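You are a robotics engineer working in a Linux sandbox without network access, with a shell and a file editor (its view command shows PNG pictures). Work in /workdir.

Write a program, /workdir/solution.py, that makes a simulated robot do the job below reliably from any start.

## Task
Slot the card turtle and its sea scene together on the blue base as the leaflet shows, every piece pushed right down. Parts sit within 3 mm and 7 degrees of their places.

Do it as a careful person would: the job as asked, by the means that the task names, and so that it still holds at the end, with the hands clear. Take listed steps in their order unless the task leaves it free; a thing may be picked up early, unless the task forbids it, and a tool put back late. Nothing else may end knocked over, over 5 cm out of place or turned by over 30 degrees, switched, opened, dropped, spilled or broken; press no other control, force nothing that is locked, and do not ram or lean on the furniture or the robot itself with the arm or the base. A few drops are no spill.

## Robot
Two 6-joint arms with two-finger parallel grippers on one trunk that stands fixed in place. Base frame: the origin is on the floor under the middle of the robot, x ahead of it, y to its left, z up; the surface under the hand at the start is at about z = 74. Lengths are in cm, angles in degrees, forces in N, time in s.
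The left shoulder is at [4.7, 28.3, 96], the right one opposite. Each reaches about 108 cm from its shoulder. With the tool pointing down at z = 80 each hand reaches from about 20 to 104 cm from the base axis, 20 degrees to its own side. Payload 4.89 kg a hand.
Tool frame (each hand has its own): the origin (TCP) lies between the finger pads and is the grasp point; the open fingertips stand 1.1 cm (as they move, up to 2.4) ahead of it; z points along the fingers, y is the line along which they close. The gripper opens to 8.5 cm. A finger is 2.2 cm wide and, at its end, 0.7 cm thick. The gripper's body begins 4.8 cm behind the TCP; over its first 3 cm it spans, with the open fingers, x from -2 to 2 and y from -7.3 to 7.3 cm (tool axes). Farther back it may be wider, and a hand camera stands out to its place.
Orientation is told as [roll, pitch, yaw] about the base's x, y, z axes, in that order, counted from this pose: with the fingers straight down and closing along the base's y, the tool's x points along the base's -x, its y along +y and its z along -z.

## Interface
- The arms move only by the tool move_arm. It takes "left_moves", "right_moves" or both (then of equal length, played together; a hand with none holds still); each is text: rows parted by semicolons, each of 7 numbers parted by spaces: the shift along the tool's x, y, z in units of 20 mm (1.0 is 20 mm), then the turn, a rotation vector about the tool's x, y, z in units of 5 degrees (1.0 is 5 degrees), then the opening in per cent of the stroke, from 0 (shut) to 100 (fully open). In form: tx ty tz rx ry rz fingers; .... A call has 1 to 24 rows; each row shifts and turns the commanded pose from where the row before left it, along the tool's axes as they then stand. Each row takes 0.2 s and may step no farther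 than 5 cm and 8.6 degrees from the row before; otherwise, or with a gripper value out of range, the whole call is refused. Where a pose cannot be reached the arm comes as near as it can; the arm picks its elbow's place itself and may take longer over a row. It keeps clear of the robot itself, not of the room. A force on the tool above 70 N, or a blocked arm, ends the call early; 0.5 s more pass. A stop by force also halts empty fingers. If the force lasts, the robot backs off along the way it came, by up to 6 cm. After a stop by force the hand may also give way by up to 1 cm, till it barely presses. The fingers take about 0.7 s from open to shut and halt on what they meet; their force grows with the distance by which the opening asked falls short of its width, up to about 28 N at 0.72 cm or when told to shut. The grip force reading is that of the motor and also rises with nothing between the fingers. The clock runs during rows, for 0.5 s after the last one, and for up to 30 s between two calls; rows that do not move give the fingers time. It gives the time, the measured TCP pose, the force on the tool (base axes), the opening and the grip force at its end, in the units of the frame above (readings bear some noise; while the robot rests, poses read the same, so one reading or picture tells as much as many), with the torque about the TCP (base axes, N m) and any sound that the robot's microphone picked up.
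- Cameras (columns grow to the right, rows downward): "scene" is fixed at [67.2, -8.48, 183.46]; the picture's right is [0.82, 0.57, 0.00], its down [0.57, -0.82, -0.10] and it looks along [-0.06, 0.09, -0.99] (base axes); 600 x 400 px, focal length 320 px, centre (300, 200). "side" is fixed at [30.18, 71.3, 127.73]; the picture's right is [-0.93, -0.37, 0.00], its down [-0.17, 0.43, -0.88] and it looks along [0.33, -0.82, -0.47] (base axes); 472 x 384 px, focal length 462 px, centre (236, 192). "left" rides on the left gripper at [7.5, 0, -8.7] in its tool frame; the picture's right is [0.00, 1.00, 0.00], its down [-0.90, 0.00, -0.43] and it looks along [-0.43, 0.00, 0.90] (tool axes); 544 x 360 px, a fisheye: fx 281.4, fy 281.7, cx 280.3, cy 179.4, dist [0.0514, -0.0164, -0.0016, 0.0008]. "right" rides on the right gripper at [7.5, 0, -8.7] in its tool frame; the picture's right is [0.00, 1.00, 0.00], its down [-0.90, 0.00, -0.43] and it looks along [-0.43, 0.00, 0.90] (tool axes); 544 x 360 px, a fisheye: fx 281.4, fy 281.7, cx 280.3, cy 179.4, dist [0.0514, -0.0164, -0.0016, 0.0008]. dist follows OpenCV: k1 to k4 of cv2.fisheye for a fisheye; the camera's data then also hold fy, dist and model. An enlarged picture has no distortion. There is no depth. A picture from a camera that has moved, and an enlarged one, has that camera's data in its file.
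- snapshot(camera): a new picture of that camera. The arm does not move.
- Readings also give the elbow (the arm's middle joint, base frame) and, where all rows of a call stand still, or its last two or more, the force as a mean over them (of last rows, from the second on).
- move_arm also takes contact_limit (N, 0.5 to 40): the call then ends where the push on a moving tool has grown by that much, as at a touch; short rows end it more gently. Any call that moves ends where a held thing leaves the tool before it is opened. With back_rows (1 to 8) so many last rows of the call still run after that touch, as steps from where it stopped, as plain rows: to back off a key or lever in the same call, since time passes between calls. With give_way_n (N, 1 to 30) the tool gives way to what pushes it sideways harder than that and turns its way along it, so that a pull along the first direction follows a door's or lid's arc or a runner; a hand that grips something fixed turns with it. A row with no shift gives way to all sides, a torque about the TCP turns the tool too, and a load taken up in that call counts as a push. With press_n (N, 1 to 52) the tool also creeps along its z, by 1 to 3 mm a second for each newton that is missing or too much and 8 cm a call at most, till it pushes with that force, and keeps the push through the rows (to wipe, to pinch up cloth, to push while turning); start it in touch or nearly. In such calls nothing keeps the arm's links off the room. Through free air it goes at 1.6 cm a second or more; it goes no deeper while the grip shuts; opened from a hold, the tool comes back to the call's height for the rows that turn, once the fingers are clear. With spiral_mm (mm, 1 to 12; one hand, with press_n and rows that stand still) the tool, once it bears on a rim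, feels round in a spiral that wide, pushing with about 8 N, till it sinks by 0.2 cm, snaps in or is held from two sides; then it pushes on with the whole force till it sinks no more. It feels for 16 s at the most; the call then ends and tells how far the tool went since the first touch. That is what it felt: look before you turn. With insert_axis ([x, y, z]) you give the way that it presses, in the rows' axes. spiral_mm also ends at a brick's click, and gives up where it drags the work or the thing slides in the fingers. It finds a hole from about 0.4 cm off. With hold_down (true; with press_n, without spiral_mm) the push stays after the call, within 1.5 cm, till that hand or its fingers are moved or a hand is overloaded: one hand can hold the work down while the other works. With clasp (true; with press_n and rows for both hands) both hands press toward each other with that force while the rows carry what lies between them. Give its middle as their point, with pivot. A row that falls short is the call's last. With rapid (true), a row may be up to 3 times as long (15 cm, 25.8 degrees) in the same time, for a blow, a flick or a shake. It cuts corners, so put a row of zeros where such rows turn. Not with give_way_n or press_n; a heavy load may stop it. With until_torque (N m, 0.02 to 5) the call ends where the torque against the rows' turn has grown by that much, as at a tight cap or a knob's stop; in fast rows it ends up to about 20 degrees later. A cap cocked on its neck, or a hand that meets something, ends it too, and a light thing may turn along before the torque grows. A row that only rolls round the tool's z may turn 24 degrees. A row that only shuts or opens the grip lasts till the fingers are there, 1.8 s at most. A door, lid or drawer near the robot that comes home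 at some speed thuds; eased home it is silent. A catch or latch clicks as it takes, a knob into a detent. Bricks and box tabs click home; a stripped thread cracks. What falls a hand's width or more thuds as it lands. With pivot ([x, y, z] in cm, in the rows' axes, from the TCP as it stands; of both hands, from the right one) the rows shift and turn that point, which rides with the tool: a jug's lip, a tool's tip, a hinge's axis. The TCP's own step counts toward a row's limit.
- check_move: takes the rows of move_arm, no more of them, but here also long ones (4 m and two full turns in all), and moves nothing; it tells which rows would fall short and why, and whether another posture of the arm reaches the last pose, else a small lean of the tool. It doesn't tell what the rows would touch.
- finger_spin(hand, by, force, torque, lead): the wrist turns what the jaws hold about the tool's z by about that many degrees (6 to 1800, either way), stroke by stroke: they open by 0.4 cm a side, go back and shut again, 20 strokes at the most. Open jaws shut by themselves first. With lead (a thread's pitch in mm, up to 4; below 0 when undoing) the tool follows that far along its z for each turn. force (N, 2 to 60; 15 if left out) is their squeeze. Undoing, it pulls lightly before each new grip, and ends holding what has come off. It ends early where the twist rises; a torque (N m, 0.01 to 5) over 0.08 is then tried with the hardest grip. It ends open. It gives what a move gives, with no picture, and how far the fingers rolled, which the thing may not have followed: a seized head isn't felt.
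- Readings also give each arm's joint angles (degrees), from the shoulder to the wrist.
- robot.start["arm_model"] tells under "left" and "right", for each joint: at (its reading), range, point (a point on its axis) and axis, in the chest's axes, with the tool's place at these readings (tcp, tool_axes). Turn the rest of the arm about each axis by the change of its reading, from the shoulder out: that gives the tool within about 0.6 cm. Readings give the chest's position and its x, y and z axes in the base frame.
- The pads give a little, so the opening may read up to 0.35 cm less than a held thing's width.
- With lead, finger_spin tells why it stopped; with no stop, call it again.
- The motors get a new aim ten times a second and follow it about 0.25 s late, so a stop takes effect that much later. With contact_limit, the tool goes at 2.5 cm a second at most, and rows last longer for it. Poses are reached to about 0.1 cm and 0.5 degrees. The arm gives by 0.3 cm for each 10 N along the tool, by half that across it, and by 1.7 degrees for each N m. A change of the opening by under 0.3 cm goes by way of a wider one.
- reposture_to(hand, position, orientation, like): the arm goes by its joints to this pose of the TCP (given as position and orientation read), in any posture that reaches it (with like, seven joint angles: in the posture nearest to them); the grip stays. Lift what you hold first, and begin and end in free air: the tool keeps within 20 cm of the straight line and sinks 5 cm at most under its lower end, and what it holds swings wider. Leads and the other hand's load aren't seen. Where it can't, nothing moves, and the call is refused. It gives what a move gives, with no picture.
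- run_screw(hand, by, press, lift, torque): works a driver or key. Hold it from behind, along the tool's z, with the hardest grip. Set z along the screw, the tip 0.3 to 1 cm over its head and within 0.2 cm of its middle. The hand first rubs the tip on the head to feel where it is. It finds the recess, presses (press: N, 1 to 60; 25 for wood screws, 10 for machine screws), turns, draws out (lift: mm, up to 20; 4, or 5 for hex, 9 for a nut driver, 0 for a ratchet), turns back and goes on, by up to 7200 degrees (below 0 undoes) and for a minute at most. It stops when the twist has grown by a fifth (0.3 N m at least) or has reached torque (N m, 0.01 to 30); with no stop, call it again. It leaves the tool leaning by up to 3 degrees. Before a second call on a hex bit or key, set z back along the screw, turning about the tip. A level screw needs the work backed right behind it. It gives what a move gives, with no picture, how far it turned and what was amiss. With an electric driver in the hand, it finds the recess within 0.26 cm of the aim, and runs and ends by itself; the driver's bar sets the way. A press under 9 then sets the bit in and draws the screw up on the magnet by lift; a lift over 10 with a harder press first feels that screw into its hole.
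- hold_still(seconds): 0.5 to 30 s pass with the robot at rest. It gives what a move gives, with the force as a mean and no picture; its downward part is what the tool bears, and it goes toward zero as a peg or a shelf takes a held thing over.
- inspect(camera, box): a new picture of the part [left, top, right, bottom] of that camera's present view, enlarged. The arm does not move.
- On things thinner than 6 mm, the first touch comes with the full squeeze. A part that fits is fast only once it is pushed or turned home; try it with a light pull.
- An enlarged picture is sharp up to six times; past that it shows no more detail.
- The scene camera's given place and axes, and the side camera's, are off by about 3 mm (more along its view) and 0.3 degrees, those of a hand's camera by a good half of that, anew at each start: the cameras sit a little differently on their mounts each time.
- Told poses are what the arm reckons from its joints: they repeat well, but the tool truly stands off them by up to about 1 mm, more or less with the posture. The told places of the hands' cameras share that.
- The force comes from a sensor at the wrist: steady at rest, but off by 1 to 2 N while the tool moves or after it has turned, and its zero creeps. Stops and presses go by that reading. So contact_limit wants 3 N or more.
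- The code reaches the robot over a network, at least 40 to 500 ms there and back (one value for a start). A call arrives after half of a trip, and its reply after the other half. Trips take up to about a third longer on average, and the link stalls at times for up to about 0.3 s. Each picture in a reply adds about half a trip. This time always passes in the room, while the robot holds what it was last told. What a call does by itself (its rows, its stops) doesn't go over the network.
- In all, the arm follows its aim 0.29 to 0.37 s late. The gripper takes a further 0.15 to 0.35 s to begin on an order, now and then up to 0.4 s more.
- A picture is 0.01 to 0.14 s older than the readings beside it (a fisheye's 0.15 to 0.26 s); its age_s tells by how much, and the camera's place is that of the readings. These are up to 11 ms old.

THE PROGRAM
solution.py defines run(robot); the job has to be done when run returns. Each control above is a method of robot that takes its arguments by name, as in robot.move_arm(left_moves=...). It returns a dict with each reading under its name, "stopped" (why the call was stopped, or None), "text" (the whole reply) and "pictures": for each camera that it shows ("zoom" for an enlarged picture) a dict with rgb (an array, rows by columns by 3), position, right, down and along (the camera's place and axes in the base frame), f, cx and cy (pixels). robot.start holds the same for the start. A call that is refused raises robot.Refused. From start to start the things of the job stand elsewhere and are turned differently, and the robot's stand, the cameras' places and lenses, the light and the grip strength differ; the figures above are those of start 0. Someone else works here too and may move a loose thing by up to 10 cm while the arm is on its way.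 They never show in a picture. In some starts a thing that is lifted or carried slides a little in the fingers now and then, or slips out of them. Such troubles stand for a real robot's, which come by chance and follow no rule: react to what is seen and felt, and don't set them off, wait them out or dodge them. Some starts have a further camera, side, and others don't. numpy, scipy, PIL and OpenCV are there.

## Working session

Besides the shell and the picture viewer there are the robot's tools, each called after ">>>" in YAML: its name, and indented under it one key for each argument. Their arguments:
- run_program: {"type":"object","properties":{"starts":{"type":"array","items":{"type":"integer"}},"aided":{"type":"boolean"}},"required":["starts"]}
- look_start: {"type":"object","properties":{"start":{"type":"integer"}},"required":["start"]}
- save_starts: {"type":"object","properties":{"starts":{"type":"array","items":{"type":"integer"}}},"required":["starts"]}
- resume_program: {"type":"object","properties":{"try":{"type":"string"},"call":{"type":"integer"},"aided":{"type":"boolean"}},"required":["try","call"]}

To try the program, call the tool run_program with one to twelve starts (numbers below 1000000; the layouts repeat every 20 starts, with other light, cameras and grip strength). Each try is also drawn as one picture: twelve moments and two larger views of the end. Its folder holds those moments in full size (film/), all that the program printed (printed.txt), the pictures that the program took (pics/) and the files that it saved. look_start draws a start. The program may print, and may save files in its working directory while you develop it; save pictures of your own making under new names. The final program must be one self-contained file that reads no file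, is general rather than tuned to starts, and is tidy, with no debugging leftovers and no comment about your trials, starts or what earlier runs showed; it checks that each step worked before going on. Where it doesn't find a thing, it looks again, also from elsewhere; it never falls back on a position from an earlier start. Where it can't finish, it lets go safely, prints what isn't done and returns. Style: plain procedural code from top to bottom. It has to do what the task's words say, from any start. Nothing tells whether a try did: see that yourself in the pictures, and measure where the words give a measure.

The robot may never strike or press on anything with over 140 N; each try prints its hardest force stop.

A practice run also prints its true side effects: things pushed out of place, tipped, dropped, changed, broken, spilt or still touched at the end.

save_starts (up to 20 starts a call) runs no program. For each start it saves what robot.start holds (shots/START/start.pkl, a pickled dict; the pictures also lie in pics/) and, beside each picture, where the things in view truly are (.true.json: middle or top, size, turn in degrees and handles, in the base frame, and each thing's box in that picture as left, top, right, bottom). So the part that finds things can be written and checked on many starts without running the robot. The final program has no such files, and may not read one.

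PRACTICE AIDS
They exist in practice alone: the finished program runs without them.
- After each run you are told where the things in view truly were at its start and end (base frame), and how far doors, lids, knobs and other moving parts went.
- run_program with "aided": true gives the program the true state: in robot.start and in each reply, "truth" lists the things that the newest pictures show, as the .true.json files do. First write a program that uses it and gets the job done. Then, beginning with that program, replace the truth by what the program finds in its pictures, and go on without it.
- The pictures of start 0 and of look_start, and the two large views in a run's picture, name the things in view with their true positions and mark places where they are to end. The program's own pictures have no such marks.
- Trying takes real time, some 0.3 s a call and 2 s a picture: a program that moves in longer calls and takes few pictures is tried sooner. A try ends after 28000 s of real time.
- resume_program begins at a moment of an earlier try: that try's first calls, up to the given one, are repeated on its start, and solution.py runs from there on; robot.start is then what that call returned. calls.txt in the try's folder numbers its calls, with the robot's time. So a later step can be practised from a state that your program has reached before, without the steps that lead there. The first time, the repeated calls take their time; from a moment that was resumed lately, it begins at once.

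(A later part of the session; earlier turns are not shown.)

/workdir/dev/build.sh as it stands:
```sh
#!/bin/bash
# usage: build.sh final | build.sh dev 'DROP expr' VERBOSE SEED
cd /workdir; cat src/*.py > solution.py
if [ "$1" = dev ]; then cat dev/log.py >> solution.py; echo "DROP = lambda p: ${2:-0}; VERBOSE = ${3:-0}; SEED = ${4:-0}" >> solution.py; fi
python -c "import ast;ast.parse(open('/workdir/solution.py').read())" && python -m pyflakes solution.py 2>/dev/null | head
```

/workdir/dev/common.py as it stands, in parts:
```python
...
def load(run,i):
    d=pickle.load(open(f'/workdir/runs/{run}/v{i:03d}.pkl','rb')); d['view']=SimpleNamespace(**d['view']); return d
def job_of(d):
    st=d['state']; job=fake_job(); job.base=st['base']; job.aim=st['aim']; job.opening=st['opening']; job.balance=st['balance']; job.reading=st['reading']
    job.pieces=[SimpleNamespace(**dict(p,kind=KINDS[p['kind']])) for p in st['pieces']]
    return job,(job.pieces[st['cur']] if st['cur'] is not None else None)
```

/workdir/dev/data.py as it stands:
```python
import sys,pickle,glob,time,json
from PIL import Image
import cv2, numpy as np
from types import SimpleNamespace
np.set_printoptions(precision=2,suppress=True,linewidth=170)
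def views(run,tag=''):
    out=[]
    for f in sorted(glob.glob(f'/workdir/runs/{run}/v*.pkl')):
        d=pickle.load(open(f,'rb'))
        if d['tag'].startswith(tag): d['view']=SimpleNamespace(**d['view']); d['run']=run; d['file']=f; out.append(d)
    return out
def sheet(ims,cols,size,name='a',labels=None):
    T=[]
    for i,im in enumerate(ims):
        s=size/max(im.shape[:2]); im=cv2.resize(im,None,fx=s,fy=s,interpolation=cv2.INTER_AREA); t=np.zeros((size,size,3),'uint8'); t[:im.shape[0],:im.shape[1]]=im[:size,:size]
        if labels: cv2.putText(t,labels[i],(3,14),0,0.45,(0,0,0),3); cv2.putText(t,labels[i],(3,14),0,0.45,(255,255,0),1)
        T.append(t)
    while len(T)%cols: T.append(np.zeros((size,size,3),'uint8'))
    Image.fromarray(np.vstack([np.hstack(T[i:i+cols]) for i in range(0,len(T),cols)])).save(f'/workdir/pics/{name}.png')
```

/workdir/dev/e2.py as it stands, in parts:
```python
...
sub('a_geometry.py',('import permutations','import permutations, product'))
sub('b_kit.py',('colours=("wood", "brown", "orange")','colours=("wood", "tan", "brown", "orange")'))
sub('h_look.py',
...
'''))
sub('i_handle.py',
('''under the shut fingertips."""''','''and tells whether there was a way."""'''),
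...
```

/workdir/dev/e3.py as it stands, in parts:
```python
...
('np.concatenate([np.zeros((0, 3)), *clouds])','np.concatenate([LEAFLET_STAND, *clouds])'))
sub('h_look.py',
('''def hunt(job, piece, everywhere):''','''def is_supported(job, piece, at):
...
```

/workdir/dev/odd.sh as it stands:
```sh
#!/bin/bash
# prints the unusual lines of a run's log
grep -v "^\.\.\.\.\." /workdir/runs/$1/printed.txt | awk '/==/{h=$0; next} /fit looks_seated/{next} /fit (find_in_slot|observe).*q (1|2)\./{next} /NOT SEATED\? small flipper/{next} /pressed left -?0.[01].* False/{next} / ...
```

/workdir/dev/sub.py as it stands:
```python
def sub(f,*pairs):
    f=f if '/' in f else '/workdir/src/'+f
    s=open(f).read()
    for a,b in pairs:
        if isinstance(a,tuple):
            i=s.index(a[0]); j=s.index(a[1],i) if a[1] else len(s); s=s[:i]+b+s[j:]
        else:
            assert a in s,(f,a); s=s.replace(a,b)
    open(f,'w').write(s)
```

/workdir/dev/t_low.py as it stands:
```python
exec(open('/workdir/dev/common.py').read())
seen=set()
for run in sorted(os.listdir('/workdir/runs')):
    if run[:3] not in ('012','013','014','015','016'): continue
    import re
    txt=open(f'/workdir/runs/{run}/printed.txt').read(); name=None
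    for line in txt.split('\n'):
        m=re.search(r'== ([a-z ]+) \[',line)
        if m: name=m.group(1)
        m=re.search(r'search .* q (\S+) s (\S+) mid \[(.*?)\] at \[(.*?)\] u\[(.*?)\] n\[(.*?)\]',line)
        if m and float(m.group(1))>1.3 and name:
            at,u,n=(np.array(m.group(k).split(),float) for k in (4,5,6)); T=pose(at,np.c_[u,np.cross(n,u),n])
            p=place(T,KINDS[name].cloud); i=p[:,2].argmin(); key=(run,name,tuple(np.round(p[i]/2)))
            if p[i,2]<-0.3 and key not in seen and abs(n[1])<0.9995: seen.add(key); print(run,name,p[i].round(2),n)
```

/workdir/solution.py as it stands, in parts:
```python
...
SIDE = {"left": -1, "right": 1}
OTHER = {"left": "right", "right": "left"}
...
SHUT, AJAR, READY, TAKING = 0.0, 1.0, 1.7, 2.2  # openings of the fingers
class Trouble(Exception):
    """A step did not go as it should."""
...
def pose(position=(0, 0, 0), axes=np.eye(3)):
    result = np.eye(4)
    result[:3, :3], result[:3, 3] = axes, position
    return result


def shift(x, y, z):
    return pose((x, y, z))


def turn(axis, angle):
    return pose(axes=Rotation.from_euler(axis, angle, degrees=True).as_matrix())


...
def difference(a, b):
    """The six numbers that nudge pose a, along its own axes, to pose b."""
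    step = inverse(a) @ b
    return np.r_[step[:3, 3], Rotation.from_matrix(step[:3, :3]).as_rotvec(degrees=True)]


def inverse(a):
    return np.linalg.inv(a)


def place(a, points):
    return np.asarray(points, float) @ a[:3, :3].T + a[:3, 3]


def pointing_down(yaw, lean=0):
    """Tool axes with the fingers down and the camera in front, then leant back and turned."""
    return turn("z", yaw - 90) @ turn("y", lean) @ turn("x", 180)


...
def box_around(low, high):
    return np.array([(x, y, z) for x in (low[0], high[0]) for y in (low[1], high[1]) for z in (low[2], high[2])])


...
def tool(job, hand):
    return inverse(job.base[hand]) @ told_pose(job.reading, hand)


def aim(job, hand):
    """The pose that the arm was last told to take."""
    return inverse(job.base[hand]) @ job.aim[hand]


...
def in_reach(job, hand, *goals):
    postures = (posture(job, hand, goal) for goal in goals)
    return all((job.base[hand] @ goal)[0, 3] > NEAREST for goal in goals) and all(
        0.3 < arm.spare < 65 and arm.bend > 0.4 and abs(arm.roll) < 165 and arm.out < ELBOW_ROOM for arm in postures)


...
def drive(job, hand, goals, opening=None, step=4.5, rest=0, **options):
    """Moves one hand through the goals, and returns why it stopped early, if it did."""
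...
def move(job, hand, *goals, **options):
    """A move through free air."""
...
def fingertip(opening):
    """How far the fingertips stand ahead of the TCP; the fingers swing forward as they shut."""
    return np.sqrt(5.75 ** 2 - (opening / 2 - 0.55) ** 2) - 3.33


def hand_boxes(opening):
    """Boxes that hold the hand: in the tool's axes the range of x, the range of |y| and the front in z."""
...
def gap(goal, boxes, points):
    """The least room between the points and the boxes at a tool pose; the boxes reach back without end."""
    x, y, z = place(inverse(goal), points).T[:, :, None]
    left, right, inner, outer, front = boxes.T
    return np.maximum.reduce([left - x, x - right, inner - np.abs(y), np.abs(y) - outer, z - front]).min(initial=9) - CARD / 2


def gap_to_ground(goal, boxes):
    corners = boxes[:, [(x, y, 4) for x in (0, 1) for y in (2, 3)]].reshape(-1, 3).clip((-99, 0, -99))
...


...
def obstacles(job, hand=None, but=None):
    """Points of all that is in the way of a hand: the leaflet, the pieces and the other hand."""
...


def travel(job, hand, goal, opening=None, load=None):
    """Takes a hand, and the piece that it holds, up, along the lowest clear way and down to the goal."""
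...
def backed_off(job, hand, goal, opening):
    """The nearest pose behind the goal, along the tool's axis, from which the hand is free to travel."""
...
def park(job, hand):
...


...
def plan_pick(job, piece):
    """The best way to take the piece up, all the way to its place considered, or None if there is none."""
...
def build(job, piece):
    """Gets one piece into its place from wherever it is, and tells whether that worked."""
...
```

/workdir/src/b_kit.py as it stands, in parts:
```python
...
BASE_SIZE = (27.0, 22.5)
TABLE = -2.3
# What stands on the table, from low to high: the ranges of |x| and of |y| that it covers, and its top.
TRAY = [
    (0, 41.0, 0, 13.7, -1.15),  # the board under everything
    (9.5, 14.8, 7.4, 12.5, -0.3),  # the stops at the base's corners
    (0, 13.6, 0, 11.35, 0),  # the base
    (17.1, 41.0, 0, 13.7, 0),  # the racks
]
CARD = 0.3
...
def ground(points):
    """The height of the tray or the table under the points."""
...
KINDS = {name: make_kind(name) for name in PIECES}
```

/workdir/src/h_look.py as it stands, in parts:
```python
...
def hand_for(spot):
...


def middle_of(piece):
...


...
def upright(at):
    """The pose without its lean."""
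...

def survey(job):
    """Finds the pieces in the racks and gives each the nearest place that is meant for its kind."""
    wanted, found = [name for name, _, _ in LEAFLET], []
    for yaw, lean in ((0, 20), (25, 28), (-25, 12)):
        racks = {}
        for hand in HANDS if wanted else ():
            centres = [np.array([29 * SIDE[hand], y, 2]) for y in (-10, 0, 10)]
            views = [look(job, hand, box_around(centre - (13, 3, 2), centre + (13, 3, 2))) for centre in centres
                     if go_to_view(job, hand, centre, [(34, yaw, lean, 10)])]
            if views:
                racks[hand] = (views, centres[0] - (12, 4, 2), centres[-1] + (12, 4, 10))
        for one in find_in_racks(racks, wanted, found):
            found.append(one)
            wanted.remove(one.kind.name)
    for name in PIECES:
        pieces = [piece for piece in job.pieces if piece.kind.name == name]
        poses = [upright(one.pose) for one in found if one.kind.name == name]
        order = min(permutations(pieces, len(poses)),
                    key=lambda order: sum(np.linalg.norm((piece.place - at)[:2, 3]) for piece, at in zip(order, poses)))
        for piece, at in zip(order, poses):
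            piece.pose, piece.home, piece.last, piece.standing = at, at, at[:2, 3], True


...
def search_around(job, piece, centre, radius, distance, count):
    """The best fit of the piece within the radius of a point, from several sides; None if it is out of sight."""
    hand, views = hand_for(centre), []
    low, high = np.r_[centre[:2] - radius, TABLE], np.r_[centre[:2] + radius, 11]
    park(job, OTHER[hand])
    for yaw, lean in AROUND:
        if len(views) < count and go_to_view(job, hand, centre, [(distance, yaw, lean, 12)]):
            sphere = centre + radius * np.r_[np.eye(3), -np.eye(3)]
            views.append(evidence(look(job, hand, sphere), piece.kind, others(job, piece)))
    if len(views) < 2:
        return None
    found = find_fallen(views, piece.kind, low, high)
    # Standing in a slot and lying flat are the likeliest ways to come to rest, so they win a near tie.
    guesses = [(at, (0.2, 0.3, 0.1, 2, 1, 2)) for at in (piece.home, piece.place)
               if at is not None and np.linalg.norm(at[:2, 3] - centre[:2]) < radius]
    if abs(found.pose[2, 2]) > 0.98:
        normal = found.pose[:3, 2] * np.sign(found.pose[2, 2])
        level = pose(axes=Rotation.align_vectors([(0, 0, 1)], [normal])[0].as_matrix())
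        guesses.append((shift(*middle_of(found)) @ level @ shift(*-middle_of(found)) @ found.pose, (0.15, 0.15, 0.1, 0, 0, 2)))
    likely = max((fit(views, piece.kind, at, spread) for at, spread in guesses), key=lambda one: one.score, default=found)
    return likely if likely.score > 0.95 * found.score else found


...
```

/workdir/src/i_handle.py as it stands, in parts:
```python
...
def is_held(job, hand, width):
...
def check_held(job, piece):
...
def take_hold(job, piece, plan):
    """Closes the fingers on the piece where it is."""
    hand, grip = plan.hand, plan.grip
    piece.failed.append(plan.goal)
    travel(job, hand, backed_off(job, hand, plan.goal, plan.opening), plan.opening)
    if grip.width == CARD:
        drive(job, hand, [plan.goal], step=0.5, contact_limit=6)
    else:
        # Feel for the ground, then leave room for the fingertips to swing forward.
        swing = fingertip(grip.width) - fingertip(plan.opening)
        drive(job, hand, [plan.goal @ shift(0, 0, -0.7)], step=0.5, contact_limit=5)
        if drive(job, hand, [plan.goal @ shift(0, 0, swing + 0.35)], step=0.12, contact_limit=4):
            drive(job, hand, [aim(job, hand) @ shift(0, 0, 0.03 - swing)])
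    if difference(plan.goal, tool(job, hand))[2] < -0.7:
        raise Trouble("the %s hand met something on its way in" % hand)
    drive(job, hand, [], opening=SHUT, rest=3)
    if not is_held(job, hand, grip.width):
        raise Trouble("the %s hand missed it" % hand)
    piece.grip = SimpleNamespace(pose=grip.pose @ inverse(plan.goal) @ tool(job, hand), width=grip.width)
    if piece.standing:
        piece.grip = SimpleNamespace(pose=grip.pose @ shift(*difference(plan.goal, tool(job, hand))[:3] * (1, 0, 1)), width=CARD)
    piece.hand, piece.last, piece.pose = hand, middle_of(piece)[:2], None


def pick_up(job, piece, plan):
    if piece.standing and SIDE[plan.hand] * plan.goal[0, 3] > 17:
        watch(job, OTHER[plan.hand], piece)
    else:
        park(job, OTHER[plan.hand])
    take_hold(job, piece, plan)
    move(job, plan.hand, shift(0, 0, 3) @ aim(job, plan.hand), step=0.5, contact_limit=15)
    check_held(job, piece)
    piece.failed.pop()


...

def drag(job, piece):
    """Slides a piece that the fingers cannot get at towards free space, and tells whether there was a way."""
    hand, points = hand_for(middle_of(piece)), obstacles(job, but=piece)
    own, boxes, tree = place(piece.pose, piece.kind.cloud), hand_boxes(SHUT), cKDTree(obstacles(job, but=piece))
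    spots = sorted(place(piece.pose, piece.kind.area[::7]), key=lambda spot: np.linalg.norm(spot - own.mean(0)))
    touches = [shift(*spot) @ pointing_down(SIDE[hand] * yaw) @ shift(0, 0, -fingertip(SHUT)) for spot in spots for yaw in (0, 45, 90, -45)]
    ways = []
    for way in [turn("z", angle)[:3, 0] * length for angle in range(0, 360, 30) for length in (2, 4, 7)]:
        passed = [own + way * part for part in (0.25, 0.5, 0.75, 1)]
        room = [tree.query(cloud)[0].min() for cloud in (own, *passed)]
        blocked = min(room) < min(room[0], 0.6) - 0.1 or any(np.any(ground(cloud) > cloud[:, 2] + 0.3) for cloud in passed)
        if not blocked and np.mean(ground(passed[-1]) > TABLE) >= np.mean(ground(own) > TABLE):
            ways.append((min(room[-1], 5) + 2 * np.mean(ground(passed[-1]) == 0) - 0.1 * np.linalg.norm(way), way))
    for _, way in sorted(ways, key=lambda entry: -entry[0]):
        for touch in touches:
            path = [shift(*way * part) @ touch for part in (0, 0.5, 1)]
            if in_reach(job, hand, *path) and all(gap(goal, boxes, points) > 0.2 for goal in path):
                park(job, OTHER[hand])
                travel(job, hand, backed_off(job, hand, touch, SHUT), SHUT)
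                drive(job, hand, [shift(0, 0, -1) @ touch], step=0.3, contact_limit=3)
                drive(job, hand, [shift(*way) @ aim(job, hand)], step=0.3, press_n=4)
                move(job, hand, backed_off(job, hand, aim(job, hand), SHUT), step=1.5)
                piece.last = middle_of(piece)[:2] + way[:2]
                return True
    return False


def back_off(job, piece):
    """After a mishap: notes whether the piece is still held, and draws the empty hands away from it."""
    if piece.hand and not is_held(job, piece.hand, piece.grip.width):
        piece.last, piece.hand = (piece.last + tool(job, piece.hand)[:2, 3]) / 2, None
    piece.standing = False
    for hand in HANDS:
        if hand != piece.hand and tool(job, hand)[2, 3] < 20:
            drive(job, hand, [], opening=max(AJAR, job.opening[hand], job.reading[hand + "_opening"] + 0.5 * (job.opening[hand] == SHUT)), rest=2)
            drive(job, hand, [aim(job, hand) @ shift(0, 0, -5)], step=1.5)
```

```bash
cd /workdir && sed -i '1a import os' dev/t_low.py && python dev/t_low.py
```

```text
014_start10 sign [-4.75 13.03 -6.97] [ 0.06  0.53 -0.84]
014_start10 sign [-19.35  12.08  -4.97] [-0.04  0.31 -0.95]
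014_start10 sign [-16.85  12.72  -5.84] [ 0.05 -0.41  0.91]
014_start10 sign [-17.83  12.58  -5.74] [ 0.05 -0.4   0.91]
014_start10 sign [-17.39  13.11  -6.64] [ 0.06 -0.51  0.86]
014_start10 sign [-19.44  12.31  -5.56] [-0.05  0.38 -0.92]
014_start10 sign [-14.29  20.48  -7.9 ] [-0.12 -0.64  0.76]
014_start12 sign [-2.37 15.07 -6.6 ] [-0.1  -0.49  0.87]
014_start12 sign [-4.57 18.67 -2.37] [0.   0.12 0.99]
014_start12 sign [ 3.66 15.14 -7.83] [ 0.02  0.64 -0.77]
014_start12 sign [-13.02  24.56  -7.22] [ 0.03 -0.58  0.82]
014_start13 sign [-16.58  20.22  -7.36] [-0.14 -0.59  0.8 ]
014_start13 sign [-19.63  30.34  -2.5 ] [-0.12  0.73 -0.68]
014_start13 sign [-29.97  11.37  -5.68] [ 0.2   0.32 -0.92]
014_start13 sign [-53.66  -2.29  -2.91] [-0.06 -0.    1.  ]
014_start13 sign [-45.22  -5.18  -2.33] [ 0.05  0.   -1.  ]
014_start13 sign [-26.42 -27.08  -3.25] [-0.   -0.1   0.99]
014_start13 sign [-29.28 -18.67  -2.31] [-0.    0.04 -1.  ]
014_start13 sign [-31.21 -18.67  -2.33] [ 0.   -0.09  1.  ]
014_start13 sign [-33.84 -27.08  -2.8 ] [ 0.    0.05 -1.  ]
014_start13 sign [-24.17 -27.09  -3.19] [ 0.   -0.09  1.  ]
014_start13 sign [-21.38 -27.05  -2.52] [-0.   -0.02  1.  ]
014_start13 sign [-27.11 -27.09  -2.99] [ 0.   -0.07  1.  ]
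014_start13 sign [-21.37 -18.6   -2.35] [ 0.   -0.04  1.  ]
014_start13 sign [-30.47 -27.11  -3.08] [ 0.    0.08 -1.  ]
014_start13 sign [-36.88 -18.8   -2.41] [-0.    0.11 -0.99]
014_start13 sign [-29.57 -27.08  -2.91] [-0.    0.06 -1.  ]
014_start13 sign [-26.09 -18.79  -2.34] [ 0.   -0.1   0.99]
014_start13 sign [-24.38 -18.61  -2.43] [ 0.    0.12 -0.99]
014_start13 sign [-13.58 -18.62  -2.39] [-0.   -0.06  1.  ]
014_start16 sign [ 1.63 15.69 -7.81] [ 0.09  0.63 -0.77]
014_start16 sign [ 2.24 27.18 -2.82] [-0.   -0.05 -1.  ]
014_start16 sign [-5.41 34.01 -2.33] [ 0.28  0.46 -0.84]
014_start16 sign [-29.95  -6.95  -4.01] [-0.02  0.29  0.96]
014_start16 sign [-25.06 -27.21  -3.29] [-0.   -0.11  0.99]
014_start16 sign [-18.29 -27.35  -3.85] [-0.01 -0.17  0.99]
014_start16 sign [-20.18 -27.2   -3.57] [ 0.    0.14 -0.99]
014_start16 sign [-20.65 -26.86  -5.06] [-0.01 -0.31  0.95]
014_start16 sign [-26.87 -18.64  -2.43] [-0.    0.24 -0.97]
014_start16 sign [-22.93 -18.57  -2.43] [ 0.   -0.09  1.  ]
014_start16 sign [-24.9  -18.66  -2.38] [-0.   -0.05  1.  ]
014_start16 sign [-31.82 -18.81  -2.43] [ 0.    0.16 -0.99]
014_start16 sign [-29.22 -27.13  -2.71] [-0.    0.04 -1.  ]
014_start16 sign [-32.87 -27.29  -2.8 ] [ 0.    0.05 -1.  ]
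014_start16 sign [-37.74 -18.7   -2.41] [-0.    0.24 -0.97]
014_start16 sign [-33.91 -27.24  -3.51] [ 0.    0.13 -0.99]
014_start19 sign [ 3.15 22.77 -2.51] [-0.   -0.57  0.82]
014_start19 sign [-16.32  35.68  -6.48] [ 0.18  0.45 -0.88]
014_start19 sign [-14.3   44.51  -8.35] [-0.67 -0.2   0.72]
014_start19 sign [-28.48 -26.96  -1.72] [-0. -0. -1.]
014_start19 sign [-34.71 -14.97  -1.79] [ 0.02 -0.16 -0.99]
014_start19 sign [-25.96  -6.61  -1.69] [0. 0. 1.]
014_start19 sign [-25.22 -27.02  -2.74] [ 0.   -0.04  1.  ]
014_start5 sign [ 1.78 15.94 -7.63] [-0.03 -0.61  0.8 ]
014_start5 sign [-11.49  15.33  -7.38] [-0.08  0.6  -0.8 ]
014_start5 sign [-11.74  28.34  -2.3 ] [-0.4  -0.66  0.63]
014_start5 sign [-13.85  19.46  -6.6 ] [-0.01  0.5  -0.86]
014_start5 sign [-53.6   -2.85  -2.51] [ 0.02 -0.   -1.  ]
014_start5 sign [-45.19 -11.85  -2.41] [-0.05 -0.    1.  ]
014_start5 sign [-53.66 -10.17  -2.81] [-0.05  0.    1.  ]
014_start5 sign [-31.95 -18.7   -2.37] [-0.   -0.06  1.  ]
014_start5 sign [-37.66 -18.68  -2.39] [-0.    0.05 -1.  ]
014_start5 sign [-27.05 -18.69  -2.34] [-0.   -0.07  1.  ]
014_start5 sign [-33.04 -18.69  -2.39] [-0.    0.04 -1.  ]
014_start5 sign [-19.17 -27.1   -3.05] [ 0.    0.08 -1.  ]
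014_start5 sign [-15.91 -27.06  -2.53] [-0.   -0.02  1.  ]
014_start5 sign [-20.45 -18.63  -2.34] [ 0.    0.05 -1.  ]
014_start5 sign [-10.18 -18.68  -2.36] [-0.   -0.07  1.  ]
014_start5 sign [-15.81 -18.66  -2.34] [-0.    0.05 -1.  ]
014_start5 sign [-23.12 -27.1   -2.99] [-0.    0.07 -1.  ]
014_start5 sign [-18.73 -27.08  -2.59] [-0.   -0.03  1.  ]
014_start5 sign [-22.4  -27.05  -2.74] [-0.    0.04 -1.  ]
016_start21 small arch [-31.89 -16.74  -2.17] [ 0.    0.57 -0.82]
016_start21 small arch [-33.03 -16.74  -2.19] [-0.   -0.57  0.82]
016_start21 small arch [-35.63 -16.84  -2.19] [-0.   -0.56  0.83]
016_start22 medium arch [-15.33  -5.55  -1.44] [-0.79 -0.61  0.02]
016_start27 sign [25.81 26.73 -2.22] [ 0.06 -0.06 -1.  ]
016_start27 sign [19.68 20.3  -2.19] [-0.06  0.06  1.  ]
```

```bash
cd /workdir && cat > /tmp/e.py <<'EOF'
exec(open('/workdir/dev/sub.py').read())
sub('b_kit.py',
 ('TABLE = -2.3\n', 'TABLE, TABLE_EDGE = -2.3, -19.9  # the table\'s top in z, and its front edge in y\n'),
 ('(0, 41.0, 0, 13.7, -1.15),', '(0, 41.5, 0, 14.9, -1.5),'),
 ('(17.1, 41.0, 0, 13.7, 0),', '(17.2, 40.8, 0, 13.45, 0),'))
sub('h_look.py',
 ('def survey(job):', '''def laid_flat(at, pivot):
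    """The pose, turned about a point until the card is level."""
    level = Rotation.align_vectors([(0, 0, 1)], [at[:3, 2] * np.sign(at[2, 2])])[0].as_matrix()
    return pose(pivot, level) @ shift(*-pivot) @ at


def survey(job):'''),
 (('        normal = found.pose[:3, 2] * np.sign', '    likely = max('), '        guesses.append((laid_flat(found.pose, middle_of(found)), (0.15, 0.15, 0.1, 0, 0, 2)))\n'))
sub('i_handle.py',
 (('    if not is_held(job, hand, grip.width):\n        raise Trouble("the %s hand missed it" % hand)\n    piece.grip = ', '    piece.hand, piece.last, piece.pose = hand'),
  '''    # A leaning card keeps the fingers apart until it is lifted and can swing upright.
    askew = grip.width == CARD and not piece.standing and CARD < job.reading[hand + "_opening"] < plan.opening - 1
    if not (askew or is_held(job, hand, grip.width)):
        raise Trouble("the %s hand missed it" % hand)
    piece.grip = SimpleNamespace(pose=grip.pose @ shift(*difference(plan.goal, tool(job, hand))[:3] * (1, 0, 1)), width=grip.width)
'''),
 ('''    move(job, plan.hand, shift(0, 0, 3) @ aim(job, plan.hand), step=0.5, contact_limit=15)
    check_held(job, piece)
''', '''    drive(job, plan.hand, [shift(0, 0, 3 if piece.standing else 4) @ aim(job, plan.hand)], step=0.5, contact_limit=15)
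    if job.reading["stopped"] or not is_held(job, plan.hand, plan.grip.width):
        if job.reading[plan.hand + "_opening"] > CARD / 2:
            drive(job, plan.hand, [plan.goal], step=0.5, contact_limit=4)
        piece.hand = None
        raise Trouble("it does not come up in the %s hand" % plan.hand)
'''),
 (('def drag(job, piece):', 'def back_off('), '''def slides(job, piece):
    """Ways to press the piece flat on some level under it and slide it there, the most promising first."""
    tree, own, ways = cKDTree(obstacles(job, but=piece)), place(piece.pose, piece.kind.cloud), []
    for level in np.unique(ground(own)):
        pivot = own[np.argmin(np.abs(own[:, 2] - level - CARD / 2))]
        flat = shift(0, 0, level + CARD / 2 - pivot[2]) @ laid_flat(piece.pose, pivot)
        for angle, length in product(range(0, 360, 30), (2, 4, 7)) if pivot[2] < level + 0.7 else ():
            way = turn("z", angle)[:3, 0] * length
            passed = np.array([place(flat, piece.kind.cloud) + way * part for part in np.linspace(0, 1, 5)])
            room = tree.query(passed)[0]
            hindered, borne = np.mean((room < 0.5) | (ground(passed) > level), 1), np.mean(ground(passed[-1]) == level)
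            if hindered.max() < hindered[0] + 0.02 and borne > 0.6 and passed[-1, :, 1].mean() > TABLE_EDGE + 2.5:
                merit = min(room[-1].min(), 5) + 2 * borne - 10 * hindered[-1] + level - 0.1 * length
                ways.append(SimpleNamespace(merit=merit, level=level, way=way, end=shift(*way) @ flat))
    return sorted(ways, key=lambda slide: -slide.merit)


def plan_touch(job, piece, hand, slide):
    """Where the shut fingers can press on the piece for that slide, if anywhere."""
    points, boxes, spots = obstacles(job, but=piece), hand_boxes(SHUT), place(piece.pose, piece.kind.area[::7])
    around = spots[:, None] + box_around((-0.6, -0.6, 0), (0.6, 0.6, 0))
    spots = spots[np.all(ground(around) == slide.level, 1) & (spots[:, 2] < slide.level + 2)]
    for spot in sorted(spots, key=lambda spot: np.linalg.norm(spot - middle_of(piece)) + spot[2]):
        for yaw in (0, 90, 45, -45):
            touch = shift(*spot[:2], slide.level + CARD + fingertip(SHUT)) @ pointing_down(SIDE[hand] * yaw)
            path = [shift(*slide.way * part) @ touch for part in np.linspace(0, 1, 5)]
            if in_reach(job, hand, *path) and all(min(gap(goal, boxes, points), gap_to_ground(goal, boxes)) > 0.2 for goal in path):
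                return touch
    return None


def drag(job, piece):
    """Slides a piece that the fingers cannot get at to where they can, and tells whether there was a way."""
    hand, lying, chosen = hand_for(middle_of(piece)), piece.pose, None
    for slide in slides(job, piece)[:24]:
        touch = plan_touch(job, piece, hand, slide)
        if touch is not None:
            piece.pose = slide.end
            helps = plan_pick(job, piece) is not None
            piece.pose = lying
            if helps or not chosen:
                chosen = touch, slide.way
            if helps:
                break
    if not chosen:
        return False
    touch, way = chosen
    park(job, OTHER[hand])
    travel(job, hand, backed_off(job, hand, touch, SHUT), SHUT)
    drive(job, hand, [shift(0, 0, -1) @ touch], step=0.3, contact_limit=3)
    drive(job, hand, [aim(job, hand)] * 6 + [shift(*way) @ aim(job, hand)], step=0.4, press_n=5)
    move(job, hand, backed_off(job, hand, aim(job, hand), SHUT), step=1.5)
    piece.last = middle_of(piece)[:2] + way[:2]
    return True


'''))
EOF
python /tmp/e.py
cat > dev/resume.py <<'EOF'
# usage: resume.py RUN vN START 'code run after restore'  -> writes solution.py, prints the call to resume from
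exec(open('/workdir/dev/common.py').read())
import base64,zlib,subprocess
run_,n,start=sys.argv[1],int(sys.argv[2]),sys.argv[3]
d=load(run_,n); st=pickle.load(open(f'/workdir/shots/{start}/start.pkl','rb'))
for p in st['pictures'].values(): p['rgb']=np.zeros_like(p['rgb'])
err={}
for i in range(n,-1,-1):
    e=load(run_,i)
    if e['hand'] not in err and 'calib' not in e['tag'] and i>=12: err[e['hand']]=inverse(e['view'].told)@e['state']['base'][e['hand']]@e['view'].pose
    if len(err)==2: break
blob=base64.b64encode(zlib.compress(pickle.dumps((st,d['state'],err)))).decode()
subprocess.run(['/workdir/dev/build.sh','dev',*(sys.argv[5:] or ['0'])])
open('/workdir/solution.py','a').write(f'''
import base64, zlib
_st, _state, _err = pickle.loads(zlib.decompress(base64.b64decode("{blob}")))
_new_job = new_job
def new_job(robot):
    job = _new_job(SimpleNamespace(start=_st)); job.reading = robot.start; job.mount_error = _err
    for k in ('base', 'aim', 'opening', 'balance'): setattr(job, k, _state[k])
    job.pieces = [SimpleNamespace(**dict(vars(q), **dict(p, kind=KINDS[p['kind']]))) for p, q in zip(_state['pieces'], job.pieces)]
    return job
def assemble(job):
    piece = job.pieces[_state['cur']]
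    {sys.argv[4]}
_run3 = run
def run(robot):
    class R:
        start = _st
        def __getattr__(s, n): return getattr(robot, n)
    r = R(); real = robot.start
    global new_job
    nj = new_job
    def new_job(_):
        job = nj(SimpleNamespace(start=real)); return job
    _run3(r)
''')
calls=[l.split() for l in open(f'/workdir/runs/{run_}/calls.txt')]
print([c for c in calls if c[-1]=='inspect'][n], d['tag'], d['state']['reading']['t'])
EOF
python dev/resume.py 016_start21 64 21 'build(job, piece)'
```

```text
['342', '771.3', 's', 'inspect'] build hunt search_around 770.9
```

```bash
cd /workdir && cat > dev/t_slide.py <<'EOF'
exec(open('/workdir/dev/common.py').read())
d=load('016_start21',65); job,p=job_of(d)
T=pose((0,0,0),np.c_[(1,-.03,-.02),np.cross((0,.57,-.82),(1,-.03,-.02)),(0,.57,-.82)]); T[:3,:3]=Rotation.from_matrix(T[:3,:3]).as_matrix()
p.pose=shift(-32.1,-14.52,-0.64)@T@shift(*-p.kind.middle)
t=time.time(); print(plan_pick(job,p),time.time()-t)
for s in slides(job,p)[:12]:
    tc=plan_touch(job,p,'left',s); l=p.pose; p.pose=s.end; r=plan_pick(job,p); p.pose=l
    print('%.2f'%s.merit,s.level,s.way,None if tc is None else tc[:3,3],r and r.cost,time.time()-t)
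EOF
python dev/t_slide.py
```

```text
None 0.26816821098327637
6.38 0.0 [-2.    3.46  0.  ] [-31.82 -12.8    2.69] 4.522846548737824 2.343953847885132
6.30 0.0 [-3.5   6.06  0.  ] [-31.82 -12.8    2.69] 4.522846548737824 4.323335886001587
6.08 0.0 [-3.46  2.    0.  ] [-31.82 -12.8    2.69] 4.522846548737824 6.4558022022247314
5.63 0.0 [-1.73  1.    0.  ] [-31.82 -12.8    2.69] 4.522846548737824 8.66384744644165
5.58 0.0 [-6.06  3.5   0.  ] [-31.82 -12.8    2.69] 4.522846548737824 10.826049566268921
5.14 0.0 [-1.    1.73  0.  ] [-31.82 -12.8    2.69] 4.522846548737824 13.041248559951782
4.75 0.0 [0. 4. 0.] [-31.82 -12.8    2.69] 4.522846548737824 15.138967037200928
4.48 0.0 [0. 7. 0.] [-31.82 -12.8    2.69] 4.522846548737824 17.22453784942627
4.23 0.0 [0. 2. 0.] [-31.82 -12.8    2.69] 4.522846548737824 19.33351421356201
3.19 0.0 [1.   1.73 0.  ] [-31.82 -12.8    2.69] 4.522846548737824 21.40602707862854
2.98 -2.3 [-6.06 -3.5   0.  ] [-32.55 -15.74   0.39] None 21.502925634384155
2.69 -2.3 [-2.   -3.46  0.  ] [-32.55 -15.74   0.39] None 21.598893880844116
```

>>> resume_program:
  try: "016_start21"
  call: 342
  aided: true

```text
start 21: the program ran to its end; ended at 1742 s after 386 calls; force stops 1, the hardest at 70 N; side effects: none; picture: runs/019_start21/film.png
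truly, at the start (base frame, cm): long shell rib middle [70.6, 34.9, 79.2], turned -90.0 degrees; short shell rib middle [59.0, 34.7, 78.9], turned -90.0 degrees; short shell rib middle [59.0, -30.7, 78.9], turned -90.0 degrees; large shell arch middle [64.8, 34.7, 78.7], turned -90.0 degrees; medium shell arch middle [53.2, 35.3, 78.5], turned -90.0 degrees; medium shell arch middle [53.2, -30.3, 78.5], turned -90.0 degrees; small shell arch middle [47.4, 34.3, 78.0], turned -90.0 degrees; small shell arch middle [47.4, -29.9, 78.0], turned -90.0 degrees; turtle head middle [64.8, 23.7, 78.9], turned -90.0 degrees; turtle tail middle [47.4, -21.3, 77.4], turned -90.0 degrees; large flipper middle [53.2, 24.0, 77.6], turned -90.0 degrees; large flipper middle [64.8, -23.5, 77.6], turned -90.0 degrees; small flipper middle [47.4, 25.3, 77.2], turned -90.0 degrees; small flipper middle [53.2, -20.0, 77.2], turned -90.0 degrees; seaweed frond middle [70.6, 21.7, 80.7], turned -90.0 degrees; seaweed frond middle [70.6, -20.3, 80.7], turned -90.0 degrees
truly, at the end (base frame, cm): long shell rib middle [59.0, 2.1, 79.2], turned -90.0 degrees; short shell rib middle [62.0, 2.1, 78.9], turned -90.0 degrees; short shell rib middle [56.0, 2.1, 78.9], turned -90.0 degrees; large shell arch middle [59.0, 2.1, 79.7], turned 0.0 degrees; medium shell arch middle [59.0, 4.8, 79.5], turned -180.0 degrees; medium shell arch middle [59.0, -0.6, 79.5], turned -180.0 degrees; small shell arch middle [42.4, 34.4, 74.7], turned -90.0 degrees; small shell arch middle [47.4, -29.9, 78.0], turned -90.0 degrees; turtle head middle [64.8, 23.7, 78.9], turned -90.0 degrees; turtle tail middle [47.4, -21.3, 77.4], turned -90.0 degrees; large flipper middle [53.2, 24.0, 77.6], turned -90.0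 degrees; large flipper middle [64.8, -23.5, 77.6], turned -90.0 degrees; small flipper middle [47.4, 25.3, 77.2], turned -90.0 degrees; small flipper middle [53.2, -20.0, 77.2], turned -90.0 degrees; seaweed frond middle [70.6, 21.7, 80.7], turned -90.0 degrees; seaweed frond middle [70.6, -20.3, 80.7], turned -90.0 degrees
2.04 s 1.59 mid [-32.22 -16.25  -1.59] at [-32.22 -13.62  -0.99] u[-1. -0. -0.] n[-0.   -0.22  0.98] [(array([-32.02, -16.28,  -1.63]), 103)]
1639   plan None
1639   drag
1639   plan None
1639   plan None
1639   plan None
1639   plan None
1639   plan None
1675   search [-33.22 -17.98   1.  ] v93 q 0.75 s 0.65 mid [-32.32 -16.5   -1.62] at [-32.31 -13.82  -1.32] u[ 1.   -0.    0.02] n[ 0.02  0.11 -0.99] [(array([-32.22, -16.48,  -1.63]), 102)]
1708   search [-32.32 -16.5   -1.62] v97 q 1.94 s 1.67 mid [-32.34 -16.44  -1.61] at [-32.35 -13.8   -1.05] u[-1. -0. -0.] n[-0.   -0.21  0.98] [(array([-32.22, -16.48,  -1.63]), 102)]
1708   plan None
1708   drag
1708   plan None
1708   plan None
1708   plan None
1708   plan None
1708   plan None
1708   plan None
1708   plan None
1708   plan None
1726 FAILED small arch
Not in place: small arch, small arch, head, tail, large flipper, small flipper, large flipper, small flipper, sign, seaweed, seaweed, coral, starfish, fish
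real 1536.925344467163
............................................................................................................................................................................................................................................................................................................................................................................................................................................................................................................................................................................................................................................................................................................................................................................................................................................................................................................................................................................................................................................................................................................................................................................................................................................................................................................................................................................................................................................................................................................................................................
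```

```bash
cd /workdir && ls runs | tail -3 && dev/odd.sh 019_start21 220 | uniq -c | head -60
```

```text
016_start28
017_start23
019_start21
      1  771 == small arch [-5.4 0. ] v0 real 0
      1  792 search [-31.49 -11.52 1. ] v2 q 0.86 s 0.65 mid [-32.08 -14.51 -0.75] u[-1. 0.03 0. ] n[-0.02 -0.64 0.76] [[-31.92, -14.58, -0.63]), 125)]
      1  824 search [-32.08 -14.51 -0.75] v6 q 1.87 s 1.43 mid [-32.08 -14.53 -0.66] u[-1. 0.03 0.02] n[0 -0.57 0.82] [[-31.92, -14.58, -0.63]), 125)]
      1  824 plan None
      1  824 drag
      1  824 plan left cost 4.52 width 5.2 depth 0.15 lean 0 tip [-2.25 2.37 -0.4 ] ax [ 0. 0. -1.] open 6.6
      1  844 stop ['build', 'drag'] left stopped in row 16 (left hand): the force on the tool passed its limit at 70 N (the reading [-33.72 -10.21 2.24] 0.0
      1  866 search [-34.08 -11.06 1. ] v9 q 0.78 s 0.59 mid [-32.2 -15.87 -1.16] u[-1. 0.01 0 ] n[-0.01 -0.49 0.87] [[-32.02, -15.98, -1.03]), 115)]
      1  899 search [-32.2 -15.87 -1.16] v13 q 1.89 s 1.58 mid [-32.2 -15.88 -1.05] u[-1. 0.01 0. ] n[0 -0.42 0.91] [[-32.02, -15.98, -1.03]), 115)]
      1  899 plan None
      1  899 drag
      8  899 plan None
      1  913 off ['build', 'drag'] left [-32.4 -17.74 1.73] [ 0.03 -0.04 0.72 -0.1 0. 0 ]
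      1  934 search [-32.2 -17.88 1. ] v16 q 0.76 s 0.64 mid [-32.15 -15.75 -1.09] u[1. 0.02 0. ] n[0 0.4 -0.92] [[-32.02, -15.98, -1.03]), 115)]
      1  966 search [-32.15 -15.75 -1.09] v20 q 1.81 s 1.50 mid [-32.2 -15.89 -1.06] u[-1. 0.01 0. ] n[0 -0.42 0.91] [[-32.02, -15.98, -1.03]), 115)]
      1  966 plan None
      1  966 drag
      8  966 plan None
      1  981 off ['build', 'drag'] left [-32.36 -17.81 1.67] [ 0.02 0.01 0.53 -0.1 0 0 ]
      1 1002 search [-32.2 -17.89 1. ] v23 q 0.72 s 0.61 mid [-32.2 -15.73 -1.05] u[ 1. -0.03 0. ] n[ 0.01 0.39 -0.92] [[-32.02, -15.98, -1.03]), 115)]
      1 1033 search [-32.2 -15.73 -1.05] v27 q 1.98 s 1.65 mid [-32.2 -15.89 -1.03] u[-1. 0.01 0. ] n[0 -0.42 0.91] [[-32.02, -15.98, -1.03]), 115)]
      1 1033 plan None
      1 1033 drag
      8 1033 plan None
      1 1048 off ['build', 'drag'] left [-32.36 -17.78 1.68] [ 0.05 0 0.69 -0.1 0 0 ]
      1 1069 search [-32.2 -17.89 1. ] v30 q 0.73 s 0.61 mid [-32.17 -15.75 -1.03] u[1. 0.02 0. ] n[-0.01 0.38 -0.93] [[-32.02, -15.98, -1.03]), 115)]
      1 1100 search [-32.17 -15.75 -1.03] v34 q 1.89 s 1.57 mid [-32.19 -15.88 -1.06] u[ 1. -0.01 -0.01] n[0 0.42 -0.91] [[-32.02, -15.98, -1.03]), 115)]
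      1 1100 plan None
      1 1100 drag
      8 1100 plan None
      1 1114 off ['build', 'drag'] left [-32.03 -17.73 1.72] [ 0.02 -0.07 0.71 0 0 0. ]
      1 1135 search [-32.19 -17.88 1. ] v37 q 0.75 s 0.64 mid [-32.14 -15.78 -1.04] u[ 1. 0 0.] n[ 0. 0.38 -0.92] [[-32.02, -15.98, -1.03]), 115)]
      1 1166 search [-32.14 -15.78 -1.04] v41 q 1.94 s 1.62 mid [-32.17 -15.89 -1.05] u[-1. 0.01 0. ] n[0 -0.42 0.91] [[-32.02, -15.98, -1.03]), 115)]
      1 1166 plan None
      1 1166 drag
      8 1166 plan None
      1 1181 off ['build', 'drag'] left [-32.44 -17.81 1.7 ] [-0.08 -0.01 0.66 0. 0 0 ]
      1 1202 search [-32.17 -17.89 1. ] v44 q 0.87 s 0.62 mid [-32.17 -15.88 -1.56] u[ 1. 0 -0.] n[0 0.32 -0.95] [[-32.02, -16.18, -1.53]), 103)]
      1 1234 search [-32.17 -15.88 -1.56] v48 q 2.00 s 1.56 mid [-32.19 -16.08 -1.57] u[-1. 0.01 0. ] n[ 0. -0.23 0.97] [[-32.02, -16.18, -1.53]), 103)]
      1 1234 plan None
      1 1234 drag
      5 1234 plan None
      1 1268 search [-33.19 -17.81 1. ] v51 q 0.85 s 0.61 mid [-32.17 -15.89 -1.56] u[ 1. 0. -0.] n[0 0.31 -0.95] [[-32.02, -16.18, -1.53]), 103)]
      1 1300 search [-32.17 -15.89 -1.56] v55 q 1.96 s 1.52 mid [-32.21 -16.1 -1.57] u[-1. 0.01 0. ] n[ 0. -0.23 0.97] [[-32.02, -16.18, -1.53]), 103)]
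      1 1300 plan None
      1 1300 drag
      5 1300 plan None
      1 1336 search [-33.21 -17.83 1. ] v58 q 0.79 s 0.60 mid [-32.14 -16. -1.54] u[1. 0.05 0.02] n[ 0. 0.33 -0.94] [[-32.02, -16.18, -1.53]), 103)]
      1 1367 search [-32.14 -16. -1.54] v62 q 1.93 s 1.50 mid [-32.2 -16.11 -1.6 ] u[-1. 0.01 0. ] n[ 0. -0.23 0.97] [[-32.02, -16.18, -1.53]), 103)]
      1 1367 plan None
      1 1367 drag
      5 1367 plan None
      1 1403 search [-33.2 -17.84 1. ] v65 q 0.81 s 0.61 mid [-32.16 -16. -1.56] u[1. 0.05 0.02] n[ 0. 0.32 -0.95] [[-32.02, -16.18, -1.53]), 103)]
      1 1435 search [-32.16 -16. -1.56] v69 q 1.94 s 1.50 mid [-32.21 -16.13 -1.57] u[-1. 0. 0.] n[ 0. -0.23 0.97] [[-32.02, -16.18, -1.53]), 103)]
      1 1435 plan None
      1 1435 drag
      5 1435 plan None
      1 1471 search [-33.21 -17.86 1. ] v72 q 0.78 s 0.59 mid [-32.2 -16.18 -1.57] u[ 1. 0 -0.01] n[-0.01 0.33 -0.94] [[-32.02, -16.28, -1.53]), 103)]
      1 1503 search [-32.2 -16.18 -1.57] v76 q 1.93 s 1.49 mid [-32.23 -16.14 -1.59] u[-1. 0. 0.] n[ 0. -0.23 0.97] [[-32.02, -16.28, -1.53]), 103)]
      1 1503 plan None
```

```bash
cd /workdir && ls runs/019_start21/film | head -20; awk '$2>=820 && $2<=850' runs/019_start21/calls.txt; cat > /tmp/v.py <<'EOF'
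exec(open('/workdir/dev/common.py').read())
ims=[cv2.resize(load('019_start21',i)['view'].rgb,(420,420)) for i in (4,5,6,11,12,13,46,47,48)]
cv2.imwrite('/workdir/pics/a.png',np.vstack([np.hstack(ims[i:i+3]) for i in (0,3,6)])[...,::-1])
EOF
python /tmp/v.py
```

```text
00_0s.png
01_43s.png
02_122s.png
03_176s.png
04_282s.png
05_400s.png
06_617s.png
07_855s.png
08_1061s.png
09_1245s.png
10_1538s.png
11_1742s.png
361 820.6 s move_arm
362 822.4 s move_arm
363 824.1 s move_arm
364 824.5 s inspect
365 835.6 s move_arm
366 837.2 s move_arm
367 840.0 s move_arm
368 844.0 s move_arm
369 845.4 s move_arm
370 847.9 s move_arm
371 849.5 s move_arm
372 849.9 s inspect
```

View /workdir/pics/a.png

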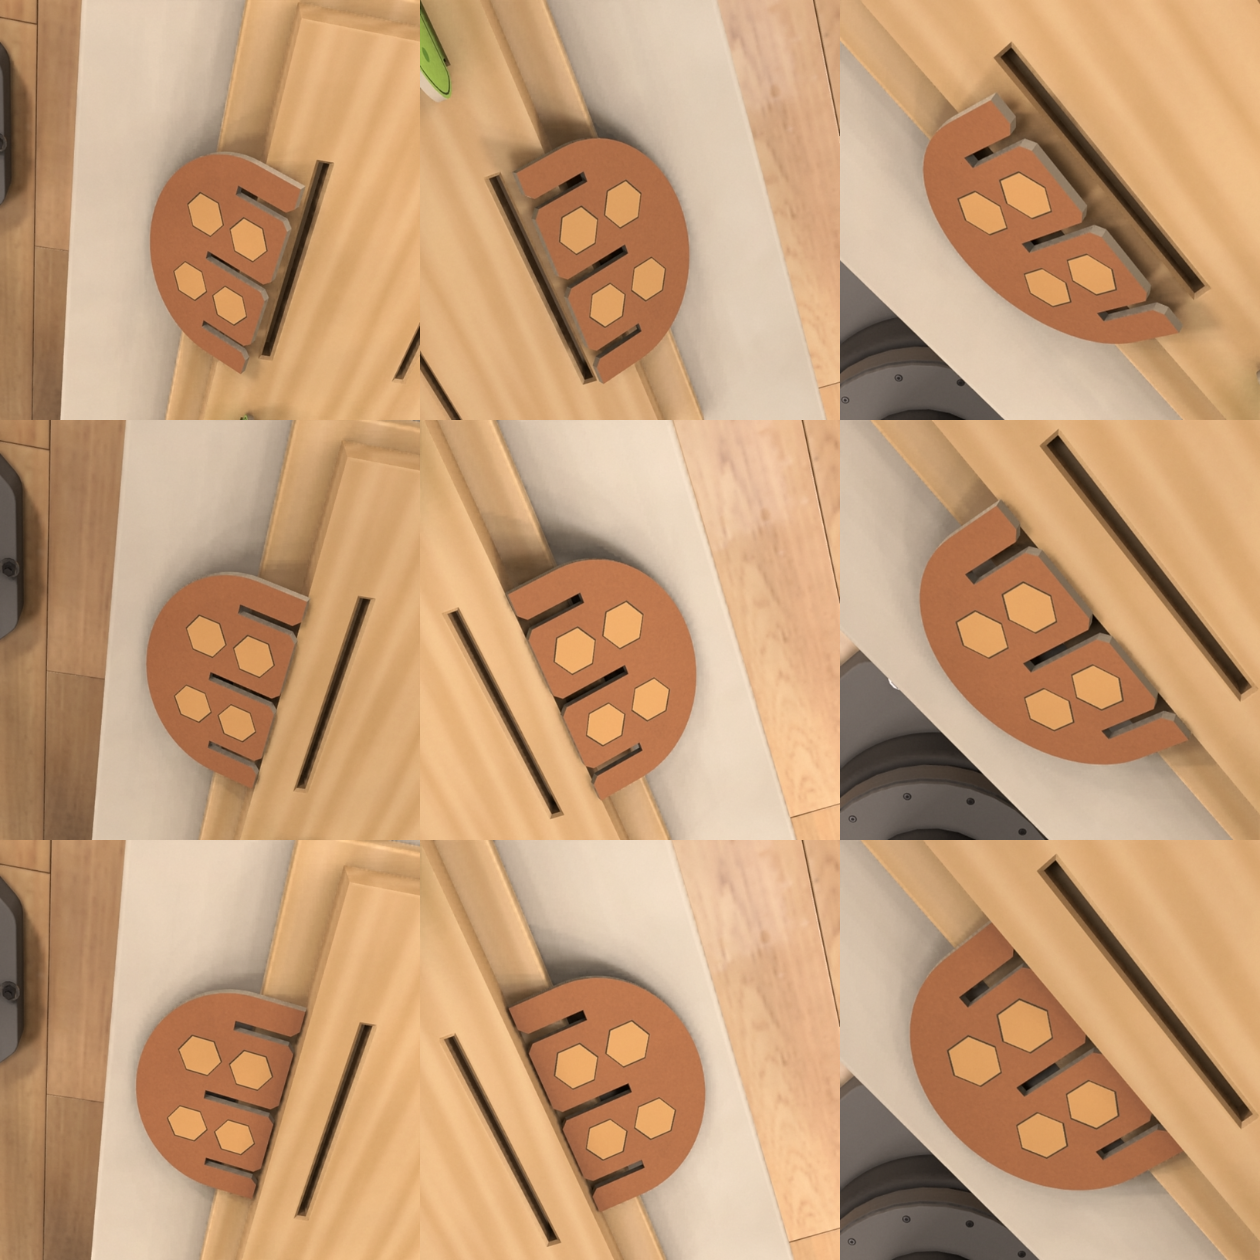

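```bash
cd /workdir && for r in runs/01[0-6]_*; do grep -h "held thing left.*\[\|is not in the" $r/printed.txt | grep -v "^[a-z ]*: the .* hand stopped" | sed -e "s/stopped in row//; s/(left hand)\|(right hand)//; s/the held thing left the tool.*one//; s/  */ /g" | sed "s|^|$(basename $r) |"; done | cut -c1-170; ls -d runs/01[0-6]_* | wc -l
```

```text
011_start5 TROUBLE 19 fish the right hand was 1 : 0.0 [20.91 0.04 12.14]
011_start6 TROUBLE 3 large the left hand was 1 : 0.0 [-34.25 5.86 8.54]
011_start6 TROUBLE 8 head the left hand was 2 : 0.0 [-21.8 5.85 10.3 ]
011_start6 TROUBLE 11 sflip the right hand was 1 : 0.0 [21.86 -5.75 5.33]
011_start6 TROUBLE 19 fish the right hand was 1 : 0.0 [ 10.58 -10.1 12.35]
011_start7 TROUBLE 4 medium the left hand was 2 : 0.0 [-34.77 -5.82 8.27]
011_start7 TROUBLE 6 small the left hand was 1 : 0.0 [-5.39 -1.48 17.08]
011_start7 TROUBLE 7 small the right hand was 1 : 0.0 [ 33.44 -11.6 7.08]
011_start7 TROUBLE 8 head the left hand was 1 : 0.0 [-21.59 5.82 17.59]
011_start7 TROUBLE 17 star the left hand was 1 : 0.0 [-20.82 -0.08 12.26]
011_start8 TROUBLE 1 short the left hand was 8 : 0.0 [-0. -3.16 17.18]
014_start7  340 stop ['build', 'insert', 'travel'] right 13 : the held thing left the tool; the commanded pose is now th [ 2.91 1.42 14.82] 0.0
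015_start11  734 stop ['build', 'insert', 'travel'] right 8 : the held thing left the tool; the commanded pose is now the [-0.08 10.06 13.25] 0.0
015_start11  735 stop ['build', 'back_off'] left 1 : the held thing left the tool; the commanded pose is now the [-11.06 -5.65 19.2 ] 8.53
015_start15  238 stop ['build', 'insert', 'travel'] left 2 : the held thing left the tool; the commanded pose is now the [-34.1 5.87 14.24] 0.0
015_start15 medium arch: it is not in the right hand
015_start17  774 stop ['build', 'insert', 'travel'] right 1 : the held thing left the tool; the commanded pose is now the [33.84 -8.71 6.91] 0.0
015_start6  283 stop ['build', 'insert', 'travel'] left 9 : the held thing left the tool; the commanded pose is now the [-18.86 -3.73 12.38] 0.0
016_start21  712 stop ['build', 'insert', 'travel'] left 1 : the held thing left the tool; the commanded pose is now the [-30.73 -11.5 10.43] 0.0
016_start24  159 stop ['build', 'insert', 'travel'] left 3 : the held thing left the tool; the commanded pose is now the [-33.55 8.17 14.4 ] 0.0
016_start24  680 stop ['build', 'insert', 'travel'] right 4 : the held thing left the tool; the commanded pose is now the [24.52 -7.55 11.68] 0.0
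016_start24 1054 stop ['build', 'pick_up'] left 6 : the held thing left the tool; the commanded pose is now the [-22.93 -11.61 6.12] 0.0
016_start25  613 stop ['build', 'insert', 'travel'] right 1 : the held thing left the tool; the commanded pose is now the [25.46 -7.85 10.32] 0.0
016_start28 small arch: it is not in the left hand
39
```

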